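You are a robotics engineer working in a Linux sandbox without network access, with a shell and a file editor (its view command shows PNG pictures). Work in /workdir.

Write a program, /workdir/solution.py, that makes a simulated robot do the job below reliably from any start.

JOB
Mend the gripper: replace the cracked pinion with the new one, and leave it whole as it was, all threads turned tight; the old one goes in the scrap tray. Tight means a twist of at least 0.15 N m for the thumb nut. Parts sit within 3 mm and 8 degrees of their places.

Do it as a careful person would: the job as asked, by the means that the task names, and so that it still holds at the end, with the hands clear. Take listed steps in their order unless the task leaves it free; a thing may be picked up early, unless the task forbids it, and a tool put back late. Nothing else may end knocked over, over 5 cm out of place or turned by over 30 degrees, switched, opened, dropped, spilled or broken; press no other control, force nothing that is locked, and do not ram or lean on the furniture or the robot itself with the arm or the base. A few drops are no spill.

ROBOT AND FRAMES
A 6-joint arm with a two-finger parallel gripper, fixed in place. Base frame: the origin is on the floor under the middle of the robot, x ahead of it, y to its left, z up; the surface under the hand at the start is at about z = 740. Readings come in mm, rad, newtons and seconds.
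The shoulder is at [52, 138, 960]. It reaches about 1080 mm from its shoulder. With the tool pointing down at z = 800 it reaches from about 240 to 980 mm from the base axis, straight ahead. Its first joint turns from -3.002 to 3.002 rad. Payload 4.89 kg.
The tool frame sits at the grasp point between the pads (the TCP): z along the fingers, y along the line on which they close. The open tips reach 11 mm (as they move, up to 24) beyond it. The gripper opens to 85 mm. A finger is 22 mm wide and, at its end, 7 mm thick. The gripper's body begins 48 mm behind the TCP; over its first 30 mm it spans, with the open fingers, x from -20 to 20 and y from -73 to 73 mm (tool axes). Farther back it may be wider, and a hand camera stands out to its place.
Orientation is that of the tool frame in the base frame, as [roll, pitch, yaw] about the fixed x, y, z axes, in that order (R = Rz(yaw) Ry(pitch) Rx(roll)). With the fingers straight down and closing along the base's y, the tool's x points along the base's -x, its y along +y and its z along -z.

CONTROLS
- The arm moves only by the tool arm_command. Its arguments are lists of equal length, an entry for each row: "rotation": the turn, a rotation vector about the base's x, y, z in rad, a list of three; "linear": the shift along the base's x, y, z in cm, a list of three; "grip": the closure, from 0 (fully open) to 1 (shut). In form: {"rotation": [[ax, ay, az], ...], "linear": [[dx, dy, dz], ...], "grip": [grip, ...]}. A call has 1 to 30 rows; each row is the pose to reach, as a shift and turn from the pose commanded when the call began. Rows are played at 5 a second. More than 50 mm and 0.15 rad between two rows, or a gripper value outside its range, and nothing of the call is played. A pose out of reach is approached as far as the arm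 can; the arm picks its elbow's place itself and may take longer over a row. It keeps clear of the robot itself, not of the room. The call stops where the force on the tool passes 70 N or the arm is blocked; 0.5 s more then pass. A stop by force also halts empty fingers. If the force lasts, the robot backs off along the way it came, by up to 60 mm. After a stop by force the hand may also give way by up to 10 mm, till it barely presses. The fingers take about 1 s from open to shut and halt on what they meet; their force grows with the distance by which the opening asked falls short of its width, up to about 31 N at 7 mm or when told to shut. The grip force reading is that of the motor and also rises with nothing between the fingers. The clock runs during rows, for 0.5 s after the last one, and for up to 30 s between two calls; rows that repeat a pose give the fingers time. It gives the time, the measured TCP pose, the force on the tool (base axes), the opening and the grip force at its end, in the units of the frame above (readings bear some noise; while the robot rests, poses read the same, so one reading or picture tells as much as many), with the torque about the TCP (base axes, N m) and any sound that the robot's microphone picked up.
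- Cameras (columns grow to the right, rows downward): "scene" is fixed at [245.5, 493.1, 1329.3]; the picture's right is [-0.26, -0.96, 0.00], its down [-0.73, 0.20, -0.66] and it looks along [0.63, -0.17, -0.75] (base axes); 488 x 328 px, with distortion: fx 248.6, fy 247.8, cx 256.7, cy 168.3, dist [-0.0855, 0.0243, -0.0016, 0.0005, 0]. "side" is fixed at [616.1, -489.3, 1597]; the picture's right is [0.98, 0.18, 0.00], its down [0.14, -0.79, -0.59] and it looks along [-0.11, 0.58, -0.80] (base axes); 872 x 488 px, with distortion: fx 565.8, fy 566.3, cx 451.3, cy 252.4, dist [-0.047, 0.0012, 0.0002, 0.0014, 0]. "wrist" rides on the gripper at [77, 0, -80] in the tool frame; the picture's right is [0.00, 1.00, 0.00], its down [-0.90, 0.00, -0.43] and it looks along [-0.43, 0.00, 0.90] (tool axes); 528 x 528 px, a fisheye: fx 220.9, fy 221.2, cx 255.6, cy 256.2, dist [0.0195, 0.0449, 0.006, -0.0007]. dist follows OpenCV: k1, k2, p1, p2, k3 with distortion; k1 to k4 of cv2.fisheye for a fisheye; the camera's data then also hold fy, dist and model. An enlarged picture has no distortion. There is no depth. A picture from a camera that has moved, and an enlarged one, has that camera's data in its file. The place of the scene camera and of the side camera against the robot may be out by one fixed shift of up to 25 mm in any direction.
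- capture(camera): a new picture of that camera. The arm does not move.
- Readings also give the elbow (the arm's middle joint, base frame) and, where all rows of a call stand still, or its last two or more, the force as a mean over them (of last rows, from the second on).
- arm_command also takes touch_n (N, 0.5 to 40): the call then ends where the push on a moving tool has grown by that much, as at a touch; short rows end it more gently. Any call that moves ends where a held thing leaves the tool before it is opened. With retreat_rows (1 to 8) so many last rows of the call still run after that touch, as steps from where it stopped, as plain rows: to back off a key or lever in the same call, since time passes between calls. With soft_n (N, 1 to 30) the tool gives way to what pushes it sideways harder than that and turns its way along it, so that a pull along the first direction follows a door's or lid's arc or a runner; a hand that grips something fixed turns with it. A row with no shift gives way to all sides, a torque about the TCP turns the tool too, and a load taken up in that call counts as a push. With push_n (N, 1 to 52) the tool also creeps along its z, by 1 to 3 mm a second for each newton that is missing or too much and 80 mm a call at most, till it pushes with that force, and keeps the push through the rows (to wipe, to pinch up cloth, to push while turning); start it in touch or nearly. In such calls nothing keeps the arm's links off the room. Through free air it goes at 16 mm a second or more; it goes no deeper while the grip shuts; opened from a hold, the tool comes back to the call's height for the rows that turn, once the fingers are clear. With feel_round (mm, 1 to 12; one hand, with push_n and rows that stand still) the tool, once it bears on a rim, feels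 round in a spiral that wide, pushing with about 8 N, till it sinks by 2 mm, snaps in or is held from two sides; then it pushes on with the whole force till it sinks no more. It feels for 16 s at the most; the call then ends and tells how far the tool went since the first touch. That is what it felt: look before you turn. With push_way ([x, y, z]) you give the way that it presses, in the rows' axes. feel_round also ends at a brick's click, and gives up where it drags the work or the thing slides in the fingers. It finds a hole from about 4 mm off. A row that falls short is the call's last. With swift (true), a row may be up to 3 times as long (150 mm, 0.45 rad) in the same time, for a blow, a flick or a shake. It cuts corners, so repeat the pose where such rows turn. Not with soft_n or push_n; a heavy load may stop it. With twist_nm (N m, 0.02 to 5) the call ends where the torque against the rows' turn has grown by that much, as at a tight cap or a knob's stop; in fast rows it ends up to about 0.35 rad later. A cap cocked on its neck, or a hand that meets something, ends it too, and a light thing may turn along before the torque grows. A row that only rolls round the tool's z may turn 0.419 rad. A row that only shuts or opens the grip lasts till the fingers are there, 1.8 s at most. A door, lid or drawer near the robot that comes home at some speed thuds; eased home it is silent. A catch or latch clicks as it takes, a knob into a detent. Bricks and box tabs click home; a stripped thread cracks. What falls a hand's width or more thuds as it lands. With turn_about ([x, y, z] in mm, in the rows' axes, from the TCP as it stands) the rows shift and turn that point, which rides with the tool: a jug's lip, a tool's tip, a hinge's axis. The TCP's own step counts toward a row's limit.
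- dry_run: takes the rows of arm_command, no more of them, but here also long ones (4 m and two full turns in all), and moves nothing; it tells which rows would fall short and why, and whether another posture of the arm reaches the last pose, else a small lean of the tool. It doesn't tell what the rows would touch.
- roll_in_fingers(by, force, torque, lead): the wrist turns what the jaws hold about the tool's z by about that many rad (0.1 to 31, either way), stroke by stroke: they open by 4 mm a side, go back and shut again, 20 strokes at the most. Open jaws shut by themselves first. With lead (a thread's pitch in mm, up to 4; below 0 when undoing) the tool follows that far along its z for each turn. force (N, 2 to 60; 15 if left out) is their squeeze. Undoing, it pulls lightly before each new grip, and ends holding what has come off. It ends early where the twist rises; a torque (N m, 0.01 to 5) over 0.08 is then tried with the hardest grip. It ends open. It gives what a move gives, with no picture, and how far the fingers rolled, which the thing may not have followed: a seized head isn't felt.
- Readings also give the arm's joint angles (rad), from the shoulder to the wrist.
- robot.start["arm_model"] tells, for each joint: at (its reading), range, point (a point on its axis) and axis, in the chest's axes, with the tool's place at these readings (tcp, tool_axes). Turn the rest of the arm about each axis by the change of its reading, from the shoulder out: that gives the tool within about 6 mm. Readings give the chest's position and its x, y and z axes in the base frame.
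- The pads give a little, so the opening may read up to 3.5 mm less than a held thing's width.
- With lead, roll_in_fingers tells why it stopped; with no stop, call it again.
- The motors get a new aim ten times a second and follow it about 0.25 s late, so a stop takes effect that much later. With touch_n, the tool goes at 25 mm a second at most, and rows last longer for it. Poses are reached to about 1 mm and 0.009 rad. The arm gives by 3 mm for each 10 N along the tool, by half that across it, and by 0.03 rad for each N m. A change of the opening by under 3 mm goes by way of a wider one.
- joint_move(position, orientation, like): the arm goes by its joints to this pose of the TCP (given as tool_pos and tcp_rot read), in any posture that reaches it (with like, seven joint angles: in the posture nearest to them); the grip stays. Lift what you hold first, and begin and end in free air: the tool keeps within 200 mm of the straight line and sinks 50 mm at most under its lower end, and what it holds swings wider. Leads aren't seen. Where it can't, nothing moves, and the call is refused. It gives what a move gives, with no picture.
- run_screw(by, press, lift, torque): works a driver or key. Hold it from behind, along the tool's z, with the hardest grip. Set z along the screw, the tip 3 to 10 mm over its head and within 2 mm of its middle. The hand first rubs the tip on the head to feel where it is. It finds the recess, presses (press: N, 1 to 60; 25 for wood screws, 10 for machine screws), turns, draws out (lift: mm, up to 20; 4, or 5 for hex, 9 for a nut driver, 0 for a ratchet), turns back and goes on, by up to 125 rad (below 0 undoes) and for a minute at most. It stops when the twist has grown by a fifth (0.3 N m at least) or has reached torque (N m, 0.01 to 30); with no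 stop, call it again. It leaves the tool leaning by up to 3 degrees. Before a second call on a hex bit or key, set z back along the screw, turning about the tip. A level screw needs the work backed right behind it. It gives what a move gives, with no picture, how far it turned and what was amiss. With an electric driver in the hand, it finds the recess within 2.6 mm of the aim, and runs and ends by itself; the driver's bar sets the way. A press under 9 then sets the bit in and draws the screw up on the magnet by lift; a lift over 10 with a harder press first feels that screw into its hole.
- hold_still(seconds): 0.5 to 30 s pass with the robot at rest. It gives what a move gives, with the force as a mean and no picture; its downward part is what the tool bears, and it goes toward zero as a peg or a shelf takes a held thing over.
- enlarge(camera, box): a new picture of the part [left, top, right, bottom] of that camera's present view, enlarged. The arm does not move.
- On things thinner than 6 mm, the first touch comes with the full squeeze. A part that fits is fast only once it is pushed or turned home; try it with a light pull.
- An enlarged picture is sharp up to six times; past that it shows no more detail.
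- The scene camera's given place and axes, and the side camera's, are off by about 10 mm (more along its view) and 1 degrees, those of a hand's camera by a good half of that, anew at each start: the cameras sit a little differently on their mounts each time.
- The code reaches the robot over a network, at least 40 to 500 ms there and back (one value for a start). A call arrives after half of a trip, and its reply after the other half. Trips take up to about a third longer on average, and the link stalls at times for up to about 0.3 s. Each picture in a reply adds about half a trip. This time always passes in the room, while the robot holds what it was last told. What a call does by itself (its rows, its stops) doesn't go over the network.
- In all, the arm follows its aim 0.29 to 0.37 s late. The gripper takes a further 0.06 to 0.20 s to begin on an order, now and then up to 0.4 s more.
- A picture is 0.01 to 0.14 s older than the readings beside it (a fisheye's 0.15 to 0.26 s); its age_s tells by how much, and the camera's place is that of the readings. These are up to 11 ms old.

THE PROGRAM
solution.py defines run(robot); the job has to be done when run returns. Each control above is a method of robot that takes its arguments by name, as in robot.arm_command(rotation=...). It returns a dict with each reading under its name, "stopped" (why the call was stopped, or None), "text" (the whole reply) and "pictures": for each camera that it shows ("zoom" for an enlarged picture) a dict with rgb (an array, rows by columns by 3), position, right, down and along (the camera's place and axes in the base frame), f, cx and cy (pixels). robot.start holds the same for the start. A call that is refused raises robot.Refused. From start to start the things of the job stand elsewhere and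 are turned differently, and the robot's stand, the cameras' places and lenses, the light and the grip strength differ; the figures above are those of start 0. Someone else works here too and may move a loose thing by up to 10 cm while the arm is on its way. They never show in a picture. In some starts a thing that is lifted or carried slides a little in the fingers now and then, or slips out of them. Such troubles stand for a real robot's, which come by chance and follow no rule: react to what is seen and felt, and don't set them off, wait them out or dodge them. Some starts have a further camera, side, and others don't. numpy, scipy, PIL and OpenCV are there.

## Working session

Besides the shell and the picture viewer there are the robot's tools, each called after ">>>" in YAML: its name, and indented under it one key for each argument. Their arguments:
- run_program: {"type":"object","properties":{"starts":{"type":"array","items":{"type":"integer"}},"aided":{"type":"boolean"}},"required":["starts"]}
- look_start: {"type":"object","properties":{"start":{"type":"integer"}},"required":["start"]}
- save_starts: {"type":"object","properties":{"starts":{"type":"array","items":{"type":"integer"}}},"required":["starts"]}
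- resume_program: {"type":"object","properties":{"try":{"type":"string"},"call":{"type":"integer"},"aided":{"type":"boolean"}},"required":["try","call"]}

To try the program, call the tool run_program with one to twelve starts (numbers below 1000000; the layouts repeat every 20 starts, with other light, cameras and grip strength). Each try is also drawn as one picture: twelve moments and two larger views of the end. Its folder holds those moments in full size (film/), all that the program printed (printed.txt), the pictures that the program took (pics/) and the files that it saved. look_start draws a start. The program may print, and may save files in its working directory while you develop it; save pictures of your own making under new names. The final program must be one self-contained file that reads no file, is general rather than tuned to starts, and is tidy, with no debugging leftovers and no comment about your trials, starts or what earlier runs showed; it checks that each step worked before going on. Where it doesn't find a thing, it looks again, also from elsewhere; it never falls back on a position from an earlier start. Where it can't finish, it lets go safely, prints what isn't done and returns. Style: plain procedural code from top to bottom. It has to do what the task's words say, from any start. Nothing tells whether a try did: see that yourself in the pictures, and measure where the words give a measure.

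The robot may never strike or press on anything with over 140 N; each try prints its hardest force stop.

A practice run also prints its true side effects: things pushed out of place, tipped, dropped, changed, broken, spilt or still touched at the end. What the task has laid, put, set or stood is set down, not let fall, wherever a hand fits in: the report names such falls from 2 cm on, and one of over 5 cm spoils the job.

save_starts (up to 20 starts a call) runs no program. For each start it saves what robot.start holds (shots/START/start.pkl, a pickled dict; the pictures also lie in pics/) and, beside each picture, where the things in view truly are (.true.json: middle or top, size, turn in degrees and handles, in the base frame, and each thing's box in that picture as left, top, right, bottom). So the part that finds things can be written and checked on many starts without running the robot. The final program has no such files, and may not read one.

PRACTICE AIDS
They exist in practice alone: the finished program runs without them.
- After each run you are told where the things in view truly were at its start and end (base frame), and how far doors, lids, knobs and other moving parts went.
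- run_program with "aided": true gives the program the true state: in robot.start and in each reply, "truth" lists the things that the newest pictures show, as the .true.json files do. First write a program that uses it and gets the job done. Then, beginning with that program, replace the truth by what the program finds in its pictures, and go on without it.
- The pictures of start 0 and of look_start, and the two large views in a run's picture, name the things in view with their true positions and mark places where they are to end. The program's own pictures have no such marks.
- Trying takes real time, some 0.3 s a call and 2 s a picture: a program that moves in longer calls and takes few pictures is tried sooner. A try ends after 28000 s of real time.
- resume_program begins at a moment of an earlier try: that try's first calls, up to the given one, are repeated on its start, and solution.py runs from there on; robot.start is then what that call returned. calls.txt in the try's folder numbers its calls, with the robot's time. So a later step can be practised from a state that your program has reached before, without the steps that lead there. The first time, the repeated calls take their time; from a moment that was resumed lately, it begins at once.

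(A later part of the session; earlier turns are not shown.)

```bash
cd /workdir && sed -n 900,1310p main.py
```

```text
    rows = np.array([np.interp(ticks, clock, column) for column in path.T]).T
    note("carry", part.name, len(rows), np.c_[in_work(track)[:, :2], heights][np.linspace(0, len(track) - 1, 7).astype(int)].round().astype(int).tolist())
    why = play([(row[:3], row[3], row[4:]) for row in rows])
    if why:
        raise Trouble(f"the arm was stopped while it carried the {part.name}: {why}")


def lowest(part):
    """The height of the held part's foot, or of the finger tips where they stand out below it."""
    return min(foot_in_hand(part)[2], tool_pose()[0][2] - TIP)


def set_down(part, foot):
    """Stand the held part there. Returns False, with the part still held, if it meets anything higher."""
    yaw, reach = S.heading + np.pi / 2, np.linalg.norm(foot[:2])
    lean = np.clip((reach - EASY_REACH) / 260, 0, 0.6) * np.cross(foot * [1, 1, 0] / reach, UP)
    carry(part, foot, yaw, lean)
    look_in_hand(part)
    highest = foot[2] + 4 + part.radius * np.linalg.norm(lean)
    if not feel_down(foot_in_hand(part)[2] - foot[2] + 10) or lowest(part) > highest:
        go(S.pos + LOW * UP, step=10)
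        return False
    note("down", part.name, in_work(foot_in_hand(part)))
    part.foot, part.yaw = np.r_[foot_in_hand(part)[:2], foot[2]], yaw
    let_go(part)
    go(S.pos + 30 * UP, step=15)
    return True


def park(part, wish):
    """Take the part off the gripper and stand it on the table, unless a slip has left it standing there."""
    if not part.seated:
        return
    spot = free_spot(part, wish, S.heading + np.pi / 2)
    take(part)
    if not set_down(part, spot):
        raise Trouble(f"the {part.name} could not be put down")


def spot_in_tray():
    """The place on the tray's floor that is as near its middle as the arm easily reaches."""
    middle, heading = find_tray()
    grid = np.array(list(itertools.product(np.linspace(-20, 20, 9), np.linspace(-10, 10, 5))))
    spots = middle + grid @ [unit(heading), unit(heading + np.pi / 2)] + 4 * UP
    stretch = np.maximum(np.linalg.norm(spots[:, :2], axis=1) - EASY_REACH, 0)
    return spots[np.argmin(np.linalg.norm(grid, axis=1) + 5 * stretch)]


def lies_in_tray(part):
    """Whether something of the part's size and brown colour shows within the tray's rim."""
    middle, heading = find_tray()
    colours, _, places = plan_view(enlarge(middle + 10 * UP, 90), middle + 10 * UP, 80, 1.0)
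    red, green, blue = colours.transpose(2, 0, 1)
    along, across = (np.abs((places - middle) @ unit(heading + turn)) for turn in (0, np.pi / 2))
    brown = (along < 62) & (across < 52) & (red > green) & (green > 0.45 * red) & (green > 1.35 * blue + 2)
    note("in tray", brown.sum() / (np.pi * part.radius ** 2))
    return brown.sum() > 0.3 * np.pi * part.radius ** 2


def scrap(part):
    """Take the part off the gripper and stand it in the tray."""
    spot = spot_in_tray()
    take(part)
    if not set_down(part, spot) or not lies_in_tray(part):
        raise Trouble(f"the {part.name} did not get into the tray")


def set_jaws():
    """Slide the loose jaws to their red marks, where they have left them."""
    for _ in range(3):
        offsets = jaw_offsets()
        if np.abs(offsets).max() < 1.0:
            return
        for x, offset in zip((-57, 57), offsets):
            if abs(offset) > 0.7:
                travel(work(x + offset, 0, 0), TRAVEL, S.heading + np.pi * (x > 0), width=44)
                settle(work(x + offset, 0, 96 + TIP))
                go(width=18, rest=2)
                settle(work(x, 0, 96 + TIP))
                go(width=44, rest=2)
    if np.abs(jaw_offsets()).max() > 2:
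        raise Trouble("the jaws do not go to their marks")


def slide_on(part, height):
    """Lower the held part over its shaft or studs till its foot bears at that height over its seat.

    Where it bears higher up, the hand feels round for the way in.
    """
    yaw, floor = S.heading + part.approach, part.seat[2] + height
    start = np.r_[part.seat[:2], S.origin[2] + part.post + 4]
    carry(part, part.seat, yaw)
    for turn in (0, 0, 0.03, -0.03, 0.05, -0.05):
        look_in_hand(part)
        settle(*pose_for(part, start, yaw + turn * (part.period == np.pi / 2)))
        bears = feel_down(start[2] - floor + 8, 5)
        note("slide", part.name, bears, in_work(foot_in_hand(part)), S.reply["force"])
        if bears and lowest(part) > floor + 1.5:
            move(rest=2, push_n=8, feel_round=2.5)
            note("FEEL", S.reply["stopped"], in_work(foot_in_hand(part)), S.reply["force"])
            adopt_pose()
            bears = feel_down(foot_in_hand(part)[2] - floor + 8, 5)
            note("AFTER", bears, in_work(foot_in_hand(part)), S.reply["force"])
        if bears and lowest(part) < floor + 1.5:
            return
        go(S.pos + (start[2] + 7 - foot_in_hand(part)[2]) * UP, step=8, rest=2)
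    raise Trouble(f"the {part.name} does not go onto its place")


def install(part):
    """Take the part from the table and put it on its seat."""
    take(part)
    if part.threaded:
        screw_on(part)
    else:
        slide_on(part, 0)
    let_go(part)
    part.foot, part.yaw, part.seated = part.seat, S.heading + part.approach, True
    go(S.pos + 30 * UP, step=15)


# ---------------------------------------------------------------- after a slip

def best_grasp(part, plan):
    """How to take the part as it lies, or None.

    A grasp has the TCP's place, the hand's yaw, its opening, and its leans in taking and in putting down; a lean
    is about the line on which the fingers close, and raises the camera. The best one leaves the part most nearly
    upright, leans least, takes it in the pads' middle and has room to spare.
    """
    middle, grasps = part.foot + grip_height(part, part.tilt) * UP, []
    for turn, lean, aside, (gap, margin) in itertools.product(
            np.arange(0, 2 * np.pi - 0.01, part.period or np.pi / 12), np.radians([0, -11, -22, -33, 11, 22, 33]),
            (0, -0.55, 0.55, -0.95, 0.95), ((14, 10), (14, 4), (10, 2.5), (6, 1.5))):
        yaw = neutral_yaw() + wrap(part.yaw + turn - neutral_yaw())
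        square = abs(np.sin(turn) * np.sin(part.tilt)) < 0.01
        tilt = part.tilt * (1 if part.tilt > 3 else np.cos(turn))
        last = np.clip(lean + tilt, -0.78, 1.08) if square else lean
        left = abs(tilt - last + lean) if square else part.tilt + 0.3 + abs(np.sin(2 * turn))
        cost = (4 * left + 2 * abs(lean) + 0.3 * bool(lean) + 0.7 * abs(aside) + 2 / margin
                + 0.05 * abs(yaw - S.heading - part.approach))
        if abs(yaw - neutral_yaw()) < 2.85:
            grasps.append(SimpleNamespace(cost=cost, yaw=yaw, lean=lean, last=last, opening=part.width + gap,
                                          margin=margin, aside=aside * (part.length - part.radius + 7.5)))
    barred = set()
    for grasp in sorted(grasps, key=lambda grasp: grasp.cost):
        lean = grasp.lean * unit(grasp.yaw + np.pi / 2)
        rot = attitude(grasp.yaw, lean)
        hand = rot.apply(hand_outline(grasp.opening))
        for depth in (3, 1.5, 0, -1) if grasp.lean or part.tilt else (part.grip - part.tip,):
            grasp.pos = middle + grasp.aside * unit(grasp.yaw) + rot.apply((depth - TIP) * UP)
            if (grasp.yaw, grasp.lean) not in barred and headroom(grasp.pos + hand, grasp.margin, plan) > 0.5:
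                if reachable(grasp.pos, grasp.yaw, lean):
                    return grasp
                barred.add((grasp.yaw, grasp.lean))
    return None


def way_out(part, plan, grasp):
    """A level shift that takes the hand and the part from that grasp to where they have room all round, or None."""
    rot = attitude(grasp.yaw, grasp.lean * unit(grasp.yaw + np.pi / 2))
    hand = grasp.pos + 3 * UP + rot.apply(hand_outline(grasp.opening))
    ways = [way for way in map(unit, np.arange(16) * np.pi / 8)
            if headroom(spine(part) + 3 * UP + 45 * way, part.radius + 3, plan) > 0
            and all(headroom(hand + far * way, far / 3, plan) > 0 for far in (3, 6, 12, 24, 34, 45))]
    return 45 * max(ways, key=lambda way: way @ np.sum(ways, 0)) if ways else None


def under_housing(part):
    """Whether the gripper is in the way of lifting the part from the table."""
    return in_work(part.foot)[2] < 2 and headroom(spine(part) + part.height * UP, part.radius + 1) < 0


def is_plain(part, grasp):
    """Whether the grasp takes the part squarely and upright from the table, with room to spare and in sight."""
    sight = np.linspace(grasp.pos + attitude(grasp.yaw).apply(S.mount[0]), part.foot + part.height * UP, 30)
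    return (in_work(part.foot)[2] < 2 and not (part.tilt or grasp.lean or grasp.aside or under_housing(part))
            and grasp.margin >= 4 and headroom(sight, part.radius) > 0)


def move_clear(part, plan, grasp):
    """Take the part with that grasp, and put it down in the open with the hand at its last lean.

    From under the housing, or with a scant hold low down, it is only drawn out a little way.
    """
    scant = (grasp.aside or grasp.margin < 4) and in_work(part.foot)[2] < 10
    shift = way_out(part, plan, grasp) if scant or under_housing(part) else None
    if shift is None and under_housing(part):
        raise Lost(f"the {part.name} cannot be drawn out from under the housing")
    yaw = S.heading + np.pi * (grasp.last > 0)
    if shift is None:
        spot = free_spot(part, (-230, -70), yaw, grasp.last)
    else:
        spot = np.r_[(part.foot + shift)[:2], S.origin[2]]
    travel(grasp.pos, TRAVEL, grasp.yaw, width=grasp.opening)
    go(np.r_[grasp.pos[:2], S.pos[2]], lean=grasp.lean * unit(grasp.yaw + np.pi / 2))
    reach_for(part, grasp.pos, grasp.opening, plan)
    part.lost = True
    close_on(part, min(part.width, part.height))
    if shift is None:
        carry(part, spot, yaw, grasp.lean * unit(yaw + np.pi / 2), plan)
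        lean = grasp.last * unit(yaw + np.pi / 2)
        go(spot + (part.length / 2 + 20) * UP - attitude(yaw, lean).apply((TIP - 2) * UP), lean=lean, step=10)
    else:
        go(S.pos + 3 * UP)
        go(S.pos + shift, step=6)
    feel_down(part.length / 2 + 24)
    note("released", shift, in_work(S.pos), np.degrees(grasp.last), S.reply["grip_width"])
    let_go(part, 9)
    part.foot = spot
    go(S.pos - attitude(S.yaw, S.lean).apply(30 * UP) + 10 * UP, step=10)
    go(S.pos + 60 * UP, lean=(0, 0, 0))


def search(part):
    """Find the part, and see to it that it is on its seat, or upright on the table with room for the hand.

    Where the hand cannot get at it, a part that stands next to it is moved first.
    """
    for _ in range(7):
        part.seated = False
        locate(part)
        if part.seated:
            break
        plan = survey(part.foot)
        crowd = [part] + [other for other in S.parts if other is not part and not other.seated
                          and off_part(other, part.foot - other.foot, other.yaw) < part.length + 22]
        for thing in crowd:
            plan.depth = depth_in(plan.things & ~cells_of(thing, plan), plan.scale)
            grasp = (thing is part or still_there(thing)) and best_grasp(thing, plan)
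            note("grasp", thing.name, in_work(thing.foot), np.degrees(thing.tilt), grasp and (np.degrees([wrap(grasp.yaw - S.heading), grasp.lean, grasp.last]), grasp.aside, grasp.margin), TRUTH(thing), KEEP(thing, plan))
            if grasp:
                break
        else:
            raise Lost(f"the hand cannot get at the {part.name}")
        if len(crowd) == 1 and is_plain(part, grasp):
            part.yaw = grasp.yaw
            break
        move_clear(thing, plan, grasp)
    else:
        raise Lost(f"the {part.name} could not be stood up")
    part.lost = False


def free_hand():
    """Leave what is held on its shaft or stud if it is on one, else on the table, and lift the hand."""
    part = S.holding
    if part:
        foot = foot_in_hand(part)
        if np.linalg.norm((foot - part.seat)[:2]) > 4 or in_work(foot)[2] > part.post - 2:
            yaw = S.heading + np.pi / 2
            carry(part, free_spot(part, (-200, -80), yaw), yaw)
            feel_down(in_work(foot_in_hand(part))[2] + 10)
        part.foot = foot_in_hand(part)
        let_go(part, 10)
    travel(S.pos)


def persist(step, part, *more):
    """Do a step; where the part slips or the step fails, find the part again and begin the step anew."""
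    for tries_left in reversed(range(6)):
        try:
            if S.holding:
                free_hand()
            if part.lost and step is scrap and lies_in_tray(part):
                return
            if part.lost:
                search(part)
            return step(part, *more)
        except Trouble as trouble:
            note("TROUBLE", trouble, in_work(S.pos))
            if isinstance(trouble, Slipped):
                S.holding.foot, S.holding = foot_in_hand(S.holding), None
                S.reply = S.robot.hold_still(seconds=3)
            if isinstance(trouble, Lost) or not tries_left:
                raise
            print(f"Trying again, as {trouble}.")
            part.lost = True


# ---------------------------------------------------------------- the thumb nuts

def stroke_ends():
    """The yaws between which a nut is turned, with the camera kept off the leaflet's side."""
    middle = S.heading + 1.3
    return max(middle - 2.0, neutral_yaw() - 2.8), min(middle + 2.0, neutral_yaw() + 2.8)


def twist(yaw, **options):
    """Turn the held nut to that yaw, following its thread."""
    return move(S.pos + (yaw - S.yaw) / (2 * np.pi) * THREAD_LEAD * UP, yaw, turn=0.4, **options)


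def regrip(nut, yaw, height):
    """Open, turn the hand to that yaw, and take hold again of the nut, which stands so high over its seat."""
    let_go(nut, 9)
    go(yaw=yaw, turn=0.4)
    nut.foot = nut.seat + height * UP
    go(nut.foot + (TIP + nut.tip) * UP, yaw, (0, 0, 0))
    close_on(nut)


def unscrew(nut):
    """Undo the held nut stroke by stroke till it follows a light pull."""
    first, last = stroke_ends()
    height = nut.foot[2] - nut.seat[2]
    for _ in range(16):
        start = S.yaw
        twist(last)
        height = min(height + (S.yaw - start) / (2 * np.pi) * THREAD_LEAD, THREAD_LENGTH)
        if height > THREAD_LENGTH - 1:
            move(S.pos + 4 * UP, step=2, rest=4)
            note("pull", height, in_work(tool_pose()[0]), S.reply["mean force"])
            if S.reply["mean force"][2] > -3:
                return
            go(S.pos - 4 * UP)
        regrip(nut, first, height)
    raise Trouble(f"the {nut.name} does not come off its stud")


def screw_on(nut):
    """Set the held nut on its stud, run it down and tighten it."""
    slide_on(nut, THREAD_LENGTH)
    last, first = stroke_ends()
    height = THREAD_LENGTH
    for _ in range(16):
        start = S.yaw
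        met = twist(last, twist_nm=0.12)
        height = max(height + (S.yaw - start) / (2 * np.pi) * THREAD_LEAD, 0)
        if met and height < 1.2:
            break
        regrip(nut, first, height - 0.3)
    else:
        raise Trouble(f"the {nut.name} does not run down its stud")
    regrip(nut, S.heading + nut.approach, 0)
    look_in_hand(nut)
    note("nut foot", in_work(foot_in_hand(nut)))
    if foot_in_hand(nut)[2] > nut.seat[2] + 1.5:
        raise Trouble(f"the {nut.name} has stopped short of the bridge")
    S.holding = None
    for torque in (0.25, 0.21, 0.18, 0.16):
        S.reply = S.robot.roll_in_fingers(by=2, force=20, torque=torque, lead=THREAD_LEAD)
        adopt_pose()
        note("roll", torque, S.reply["fingers rolled"], S.reply["stopped"])
        if "torque asked" in (S.reply["stopped"] or ""):
            break
    else:
        raise Trouble(f"the {nut.name} did not come tight")


# ---------------------------------------------------------------- the job

def begin(robot):
    S.robot, S.reply, S.grip, S.holding, S.parts, S.table_tint = robot, robot.start, 0.0, None, [], None
    S.origin, S.heading = TABLE_GUESS * UP, 0.0
    S.shoulder = np.add(robot.start["chest position"], robot.start["arm_model"]["point"][0])
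    adopt_pose()
    pos, rot = tool_pose()
    S.lens = robot.capture(camera="wrist")["pictures"]["wrist"]
    axes = np.array([S.lens["right"], S.lens["down"], S.lens["along"]], float).T
    S.mount = rot.inv().apply(np.array(S.lens["position"]) - pos), rot.inv().as_matrix() @ axes


def inspect(old, nuts):
    """Look the work over: the jaws at their marks, the nuts down on the bridge and the old pinion in the tray."""
    if np.abs(jaw_offsets()).max() > 2.5:
        raise Trouble("the jaws do not stand at their marks")
    view = look_down_on(work(0, 0, 88), S.heading, 85, 85, plumb=True)
    for nut in nuts:
        if fit_place(nut, view, nut.seat, nut.yaw, 1.5)[0] < 0.4:
            raise Trouble(f"the {nut.name} is not seen on its seat")
    if not lies_in_tray(old):
        raise Trouble(f"the {old.name} is not seen in the tray")


def list_steps():
    """The job's steps in their order: what each is called, its function and that function's arguments."""
    nuts = [new_part("near thumb nut", NUT, -52, 88, True), new_part("far thumb nut", NUT, 52, 88, True)]
    stack = [new_part("bearing bridge", BRIDGE, 0, 82, False), new_part("bearing", BEARING, 0, 81, False),
             new_part("spacer bush", BUSH, 0, 69, True)]
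    old, new = new_part("cracked pinion", PINION, 0, 45, True), new_part("new pinion", PINION, 0, 45, False)
    new.foot, new.seated = work(-220, 0, 0), False
    wishes = (-35, -110), (-265, 60), (215, -15), (-205, 65), (150, -120)
    return [("find the new pinion", persist, search, new),
            *[(f"take off the {part.name}", persist, park, part, wish) for part, wish in zip(nuts + stack, wishes)],
            ("put the cracked pinion in the scrap tray", persist, scrap, old),
            ("set the jaws to their marks", set_jaws),
            *[(f"fit the {part.name}", persist, install, part) for part in [new] + stack[::-1]],
            *[(f"screw the {part.name} on tight", persist, install, part) for part in nuts],
            ("check the work", inspect, old, nuts)]


def run(robot):
    begin(robot)
    steps = [("the whole job",)]
    try:
        find_gripper()
        calibrate()
        steps = list_steps()
        while steps:
            _, function, *arguments = steps[0]
            function(*arguments)
            steps.pop(0)
        print("Done: the new pinion is in, both nuts are tight and the cracked pinion lies in the tray.")
    except (Trouble, robot.Refused) as trouble:
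        print(f"Stopped, as {trouble}. Not done: {'; '.join(step[0] for step in steps)}.")
    try:
        free_hand()
        go(within_reach(np.r_[S.pos[:2], S.origin[2] + OVER]), width=85)
    except (Trouble, robot.Refused) as trouble:
        print(f"The hand could not be taken clear, as {trouble}.")
```

```bash
cd /workdir && cp final_037.py solution.py && cat exp_bridge.py && cat dbg.py && cat mk.sh show.sh ed.py && cat /tmp/fb.py && ls runs | tail -30
```

```text
import os, sys, pickle
RNG = np.random.default_rng(int.from_bytes(os.urandom(4), "little"))
real_play, real_route = play, route
ARMED, MODE = [], ["y"]


def route(part, start, end):
    if MODE[0] == "x" and "bridge" in part.name:
        start, end = (np.r_[point[:2], S.origin[2]] for point in (start, end))
        return np.linspace(start, end, int(np.linalg.norm(end - start) / 3) + 2)
    return real_route(part, start, end)


def truth_all(names):
    T = S.robot.capture(camera="wrist")["truth"]
    T = T["things"] if isinstance(T, dict) else T
    return [(t["name"][-6:], np.round(in_work(np.array(t["centre"]))).astype(int).tolist(), t.get("tilt")) for t in T if "centre" in t and t["name"] in names]


def play(rows, **options):
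    part = S.holding
    if ARMED and sys._getframe(1).f_code.co_name == "carry":
        way = ARMED.pop()
        if MODE[0] == "x":
            rows = [(r[0] + 14 * UP * (in_work(r[0])[2] > 138), r[1], r[2]) for r in rows]
        high = [i for i, r in enumerate(rows) if in_work(r[0])[2] > 85 and 6 < np.linalg.norm(in_work(r[0])[:2]) and 0 < i < len(rows) - 3]
        rows = rows[:RNG.choice(high) + 3]
        if len(rows) > 30:
            real_play(rows[:-30]); rows = rows[-30:]
        back = attitude(S.yaw, S.lean).inv()
        S.reply = S.robot.arm_command(rotation=[(attitude(*r[1:]) * back).as_rotvec().tolist() for r in rows],
                                      linear=[((r[0] - S.pos) / 10).tolist() for r in rows],
                                      grip=[1] * (len(rows) - 3) + [1 - (part.width + 8) / 85] * 3)
        adopt_pose()
        S.grip = 1 - (part.width + 8) / 85
        at = in_work(foot_in_hand(part)).round()
        S.robot.hold_still(seconds=3)
        part.foot, S.holding, part.lost = foot_in_hand(part), None, True
        travel(work(0, 40, 0), 260, S.heading + np.pi / 2, 85)
        T = truth_all(["bearing bridge", "gripper jaw"])
        note("INJECT", MODE[0], way, at, T)
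        for t in T:
            if t[0] == "bridge":
                view = look_down_on(work(*t[1][:2], 0), S.heading, part.length + 25, 85, True)
                full = S.robot.capture(camera="wrist")["truth"]
                pickle.dump((view, full, S.origin, S.heading), open(f"view_{S.reply['clock']:.0f}.pkl", "wb"))
        raise EOFError
    return real_play(rows, **options)


def run(robot):
    begin(robot)
    find_gripper()
    calibrate()
    steps = list_steps()
    bridge = S.parts[2]
    try:
        for _, function, *arguments in steps[:3]:
            function(*arguments)
        for k in range(5):
            MODE[0] = RNG.choice(["x", "y", "y"])
            way = "out" if bridge.seated else "in"
            take(bridge)
            ARMED.append(way)
            try:
                carry(bridge, work(215, -15, 0) if way == "out" else bridge.seat, S.heading + np.pi / 2)
            except EOFError:
                pass
            MODE[0] = "y"
            search(bridge)
            note("RECOVERED")
            if k % 2:
                persist(install, bridge) if not bridge.seated else 0
            elif not bridge.seated:
                take(bridge); set_down(bridge, free_spot(bridge, (215, -15), S.heading + np.pi / 2))
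    except Trouble as t:
        note("END", t)


def note(*a):
    np.set_printoptions(precision=2, suppress=True, linewidth=250, legacy="1.25")
    f = lambda x: round(float(x), 2) if isinstance(x, (float, np.floating)) else x
    with open("log.txt", "a") as out:
        print(f"[{S.reply['clock']}]", *[f(x) for x in a], file=out)


def TRUTH(part):
    if "truth" not in S.reply:
        return ""
    T = S.robot.capture(camera="wrist")["truth"]
    T = T["things"] if isinstance(T, dict) else T
    T = [(np.round(in_work(np.array(t["centre"]))), t.get("tilt")) for t in T if "centre" in t and part.name.split()[-1] == t["name"].split()[-1] and ("pinion" not in part.name or part.name == t["name"])]
    return ("TRUE", min(T, key=lambda t: np.linalg.norm(t[0] - in_work(part.foot)))) if T else ""


def KEEP(part, plan):
    import pickle
    if "truth" in S.reply:
        state = {k: v for k, v in vars(S).items() if k not in ("robot", "reply", "lens")}
        state["reply"] = {"joint angles": S.reply["joint angles"], "clock": S.reply["clock"]}
        pickle.dump((state, S.parts.index(part), plan), open(f"grasp_{S.reply['clock']:.0f}.pkl", "wb"))
    return ""
#!/bin/bash
cd /workdir
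if [ "$1" = final ]; then grep -v '^\s*note(' main.py > solution.py; else cat main.py dbg.py $1 > solution.py; fi
python -c "import solution" && wc -l solution.py
#!/bin/bash
# compact view of a log
python - "$@" <<'P'
import sys,re
for f in sys.argv[1:]:
    print("==",f); fits=[]
    for l in open(f"/workdir/runs/{f}/log.txt"):
        l=l.rstrip()
        m=re.match(r"\[(\S+)\]   fit (.*?) \[(.*?)\] tilt (\d+) yaw (\S+) (\S+)",l)
        if m:
            fits.append(f"{m[4]}:{m[6]}"); t=m[1]; continue
        if re.search(r"touch|pull|blob|tray|in hand|standing|carry|marks|calibration|was let fall|RECOVERED|lies| down |slide .* True|nut foot|roll|released",l): continue
        l=re.sub(r"\s+"," ",l); l=re.sub(r"(\d)\.\d*",r"\1",l); l=l.replace("array","").replace("thumb ","").replace("'TRUE', ","T").replace("(","").replace(")","").replace("[ ","[").replace(" ]","]")
        print(l[:150], " ".join(fits[-4:]) if "grasp" in l or "TROUBLE" in l else ""); fits=[]
P
import re
class Ed:
    def __init__(s): s.s=open('/workdir/main.py').read()
    def rep(s,a,b,n=1):
        assert s.s.count(a)>=1,a
        assert n==0 or s.s.count(a)==n,(a,s.s.count(a))
        s.s=s.s.replace(a,b)
    def func(s,name,new):
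        m=re.search(r'^def %s\(.*?(?=^\n\n|\Z)'%name,s.s,re.S|re.M); assert m,name
        s.s=s.s[:m.start()]+new.strip('\n')+'\n'+s.s[m.end():]
    def save(s): open('/workdir/main.py','w').write(s.s)
import sys,time,glob,pickle; sys.path.insert(0,'/workdir')
import numpy as np, solution as m
from multiprocessing import Pool
def job(f):
    S=m.S; view,T,S.origin,S.heading=pickle.load(open(f,'rb')); S.parts=[]
    T=T["things"] if isinstance(T,dict) else T
    t=[t for t in T if t["name"]=="bearing bridge"][0]
    p=m.new_part("b",m.BRIDGE,0,82,False); place=np.r_[np.array(t["centre"][:2])+[3,-2],S.origin[2]]
    t0=time.process_time()
    fits=[m.fit_place(p,view,place,S.heading,7,tilt,np.pi if np.sin(tilt)>0.01 else p.period/2) for tilt in p.rests]
    b=max(fits,key=lambda f:f[0])
    return f"{f[14:-4]} tilt {t['tilt']} z {t['centre'][2]-740} scores {[round(float(x[0]),2) for x in fits]} err {(b[1][:2]-t['centre'][:2]).round(1)} yaw {np.degrees(m.wrap(b[2]-np.radians(t['yaw']+90),np.pi)):.0f} abs {np.degrees(m.wrap(b[2]-S.heading)):.0f} t {time.process_time()-t0:.0f}"
with Pool(4) as P:
    for r in P.map(job,sorted(glob.glob("runs/036_*/view_*.pkl"))): print(r)
035_start61
035_start62
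035_start63
035_start64
035_start65
035_start66
036_start0
036_start10
036_start12
036_start13
036_start14
036_start15
036_start2
036_start3
036_start5
036_start6
036_start7
036_start9
037_start100
037_start101
037_start102
037_start103
037_start104
037_start105
037_start106
037_start107
037_start108
037_start109
037_start110
037_start111
```

```bash
cd /workdir; for d in runs/036_*; do echo == $d; grep -h -E "^(drop|DROP|truth|lies|landed)" $d/log.txt | head -12; done
```

```text
== runs/036_start0
== runs/036_start10
== runs/036_start12
== runs/036_start13
== runs/036_start14
== runs/036_start15
== runs/036_start2
== runs/036_start3
== runs/036_start5
== runs/036_start6
== runs/036_start7
== runs/036_start9
```

```bash
cd /workdir && for d in runs/036_*; do echo == $d; grep -h -E "INJECT|END" $d/log.txt | cut -c1-170; done; ./mk.sh >/dev/null; python /tmp/fb.py; cp final_037.py solution.py
```

```text
== runs/036_start0
[336.0] INJECT y out [ 109. -110.   50.] [('er jaw', [-20, -9, 75], 0), ('er jaw', [20, 10, 75], 0), ('bridge', [81, -109, 10], 0)]
[498.0] INJECT x in [111. -25. 102.] [('er jaw', [-20, -9, 75], 0), ('er jaw', [20, 10, 75], 0), ('bridge', [115, -28, 10], 0)]
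[634.9] INJECT y out [ 27. -76. 114.] [('er jaw', [-20, -9, 75], 0), ('er jaw', [20, 10, 75], 0), ('bridge', [102, -106, 17], 99)]
[693.1] END the bearing bridge was not found
== runs/036_start10
[342.1] INJECT x out [131.  -9.  62.] [('er jaw', [-20, -9, 75], 0), ('er jaw', [20, 9, 75], 0), ('bridge', [116, -6, 10], 0)]
[541.6] INJECT y in [  4. -12. 111.] [('er jaw', [-20, -9, 75], 0), ('er jaw', [20, 9, 75], 0), ('bridge', [103, -103, 10], 0)]
[636.2] INJECT y out [ 104. -109.   64.] [('er jaw', [-20, -9, 75], 0), ('er jaw', [20, 9, 75], 0), ('bridge', [79, -107, 10], 0)]
[857.1] INJECT x in [ 12.  -2. 111.] [('er jaw', [-20, -9, 75], 0), ('er jaw', [20, 9, 75], 0), ('bridge', [33, 0, 59], 153)]
[915.3] END the bearing bridge was not found
== runs/036_start12
[368.3] INJECT y out [ 26. -74. 115.] [('er jaw', [-20, -10, 75], 0), ('er jaw', [21, 9, 75], 0), ('bridge', [60, -85, 20], 157)]
[487.2] END the bearing bridge was not found
== runs/036_start13
[409.4] INJECT x out [140. -10.  40.] [('er jaw', [-20, -9, 75], 0), ('er jaw', [20, 10, 75], 0), ('bridge', [167, -10, 10], 0)]
[531.6] INJECT x in [ 49. -11. 132.] [('er jaw', [-20, -9, 75], 0), ('er jaw', [18, 9, 75], 0), ('bridge', [150, -13, 10], 0)]
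[706.0] INJECT x out [ 81.  -5. 131.] [('er jaw', [-19, -10, 75], 0), ('er jaw', [19, 10, 75], 0), ('bridge', [34, 2, 61], 161)]
[776.2] END the bearing bridge was not found
== runs/036_start14
[316.1] INJECT y out [  70. -108.   64.] [('er jaw', [-20, -10, 75], 0), ('er jaw', [20, 10, 75], 0), ('bridge', [39, -105, 15], 4)]
[506.9] INJECT y in [ 21. -62. 112.] [('er jaw', [-20, -10, 75], 0), ('er jaw', [20, 10, 75], 0), ('bridge', [35, -91, 39], 27)]
[608.3] END the bearing bridge was not found
== runs/036_start15
[360.2] INJECT y out [  36. -103.   65.] [('er jaw', [-20, -9, 75], 0), ('er jaw', [20, 10, 75], 0), ('bridge', [57, -105, 15], 4)]
[531.1] INJECT y in [ 31. -92.  76.] [('er jaw', [-20, -9, 75], 0), ('er jaw', [20, 10, 75], 0), ('bridge', [47, -112, 14], 4)]
[753.9] INJECT y out [  70. -111.   64.] [('er jaw', [-20, -9, 75], 0), ('er jaw', [20, 10, 75], 0), ('bridge', [47, -106, 15], 4)]
[979.6] INJECT x in [ 94. -25. 130.] [('er jaw', [-20, -9, 75], 0), ('er jaw', [20, 10, 75], 0), ('bridge', [250, -6, 10], 0)]
[1124.6] INJECT y out [ 29. -80. 103.] [('er jaw', [-20, -9, 75], 0), ('er jaw', [20, 10, 75], 0), ('bridge', [108, -112, 10], 0)]
== runs/036_start2
[346.7] INJECT x out [115.  -8.  93.] [('er jaw', [-20, -9, 75], 0), ('er jaw', [20, 9, 75], 0), ('bridge', [173, -11, 10], 0)]
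[445.2] INJECT y in [ 27. -76. 106.] [('er jaw', [-20, -9, 75], 0), ('er jaw', [20, 9, 75], 0), ('bridge', [42, -109, 15], 4)]
[716.8] INJECT x out [ 94.  -6. 131.] [('er jaw', [-20, -9, 75], 0), ('er jaw', [20, 10, 75], 0), ('bridge', [37, -12, 65], 170)]
[797.2] END the bearing bridge was not found
== runs/036_start3
[334.0] INJECT y out [ 29. -85.  92.] [('er jaw', [-20, -10, 75], 0), ('er jaw', [20, 10, 75], 0), ('bridge', [137, -105, 10], 180)]
[464.5] END the bearing bridge was not found
== runs/036_start5
[362.4] INJECT y out [ 27. -74. 113.] [('er jaw', [-20, -10, 75], 0), ('er jaw', [20, 10, 75], 0), ('bridge', [82, -61, 10], 180)]
[496.4] END the bearing bridge was not found
== runs/036_start6
[350.7] INJECT y out [ 33. -95.  73.] [('er jaw', [-20, -10, 75], 0), ('er jaw', [20, 10, 75], 0), ('bridge', [87, -105, 18], 117)]
[437.8] END the bearing bridge was not found
== runs/036_start7
[337.9] INJECT y out [ 24. -69. 112.] [('er jaw', [-20, -9, 75], 0), ('er jaw', [20, 10, 75], 0), ('bridge', [91, -96, 17], 99)]
[395.8] END the bearing bridge was not found
== runs/036_start9
[317.1] INJECT y out [  41. -109.   64.] [('er jaw', [-19, -9, 75], 0), ('er jaw', [19, 10, 75], 0), ('bridge', [17, -101, 10], 178)]
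[421.0] END the bearing bridge was not foundmultiprocessing.pool.RemoteTraceback: 
"""
Traceback (most recent call last):
  File "/tmp/fb.py", line 10, in job
    fits=[m.fit_place(p,view,place,S.heading,7,tilt,np.pi if np.sin(tilt)>0.01 else p.period/2) for tilt in p.rests]
          ~~~~~~~~~~~^^^^^^^^^^^^^^^^^^^^^^^^^^^^^^^^^^^^^^^^^^^^^^^^^^^^^^^^^^^^^^^^^^^^^^^^^^
  File "/workdir/solution.py", line 643, in fit_place
    note("  fit", part.name, in_work(foot), "tilt", round(np.degrees(tilt)), "yaw", round(np.degrees(wrap(yaw + pose[5] - part.hold - S.heading))), score, np.percentile(shade[..., 0] - shade[..., 2], [30, 70]))
    ~~~~^^^^^^^^^^^^^^^^^^^^^^^^^^^^^^^^^^^^^^^^^^^^^^^^^^^^^^^^^^^^^^^^^^^^^^^^^^^^^^^^^^^^^^^^^^^^^^^^^^^^^^^^^^^^^^^^^^^^^^^^^^^^^^^^^^^^^^^^^^^^^^^^^^^^^^^^^^^^^^^^^^^^^^^^^^^^^^^^^^^^^^^^^^^^^^^^^^^^^^^^^^
  File "/workdir/solution.py", line 1317, in note
    print(f"[{S.reply['clock']}]", *[f(x) for x in a], file=out)
              ^^^^^^^
AttributeError: 'types.SimpleNamespace' object has no attribute 'reply'
"""

The above exception was the direct cause of the following exception:

Traceback (most recent call last):
  File "/tmp/fb.py", line 14, in <module>
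    for r in P.map(job,sorted(glob.glob("runs/036_*/view_*.pkl"))): print(r)
             ~~~~~^^^^^^^^^^^^^^^^^^^^^^^^^^^^^^^^^^^^^^^^^^^^^^^^
AttributeError: 'types.SimpleNamespace' object has no attribute 'reply'
```

```bash
cd /workdir && cp main.py main_wip_bridge.py && cp main_037.py main.py && ./mk.sh final && cmp solution.py final_037.py && echo same
```

```text
1281 solution.py
same
```

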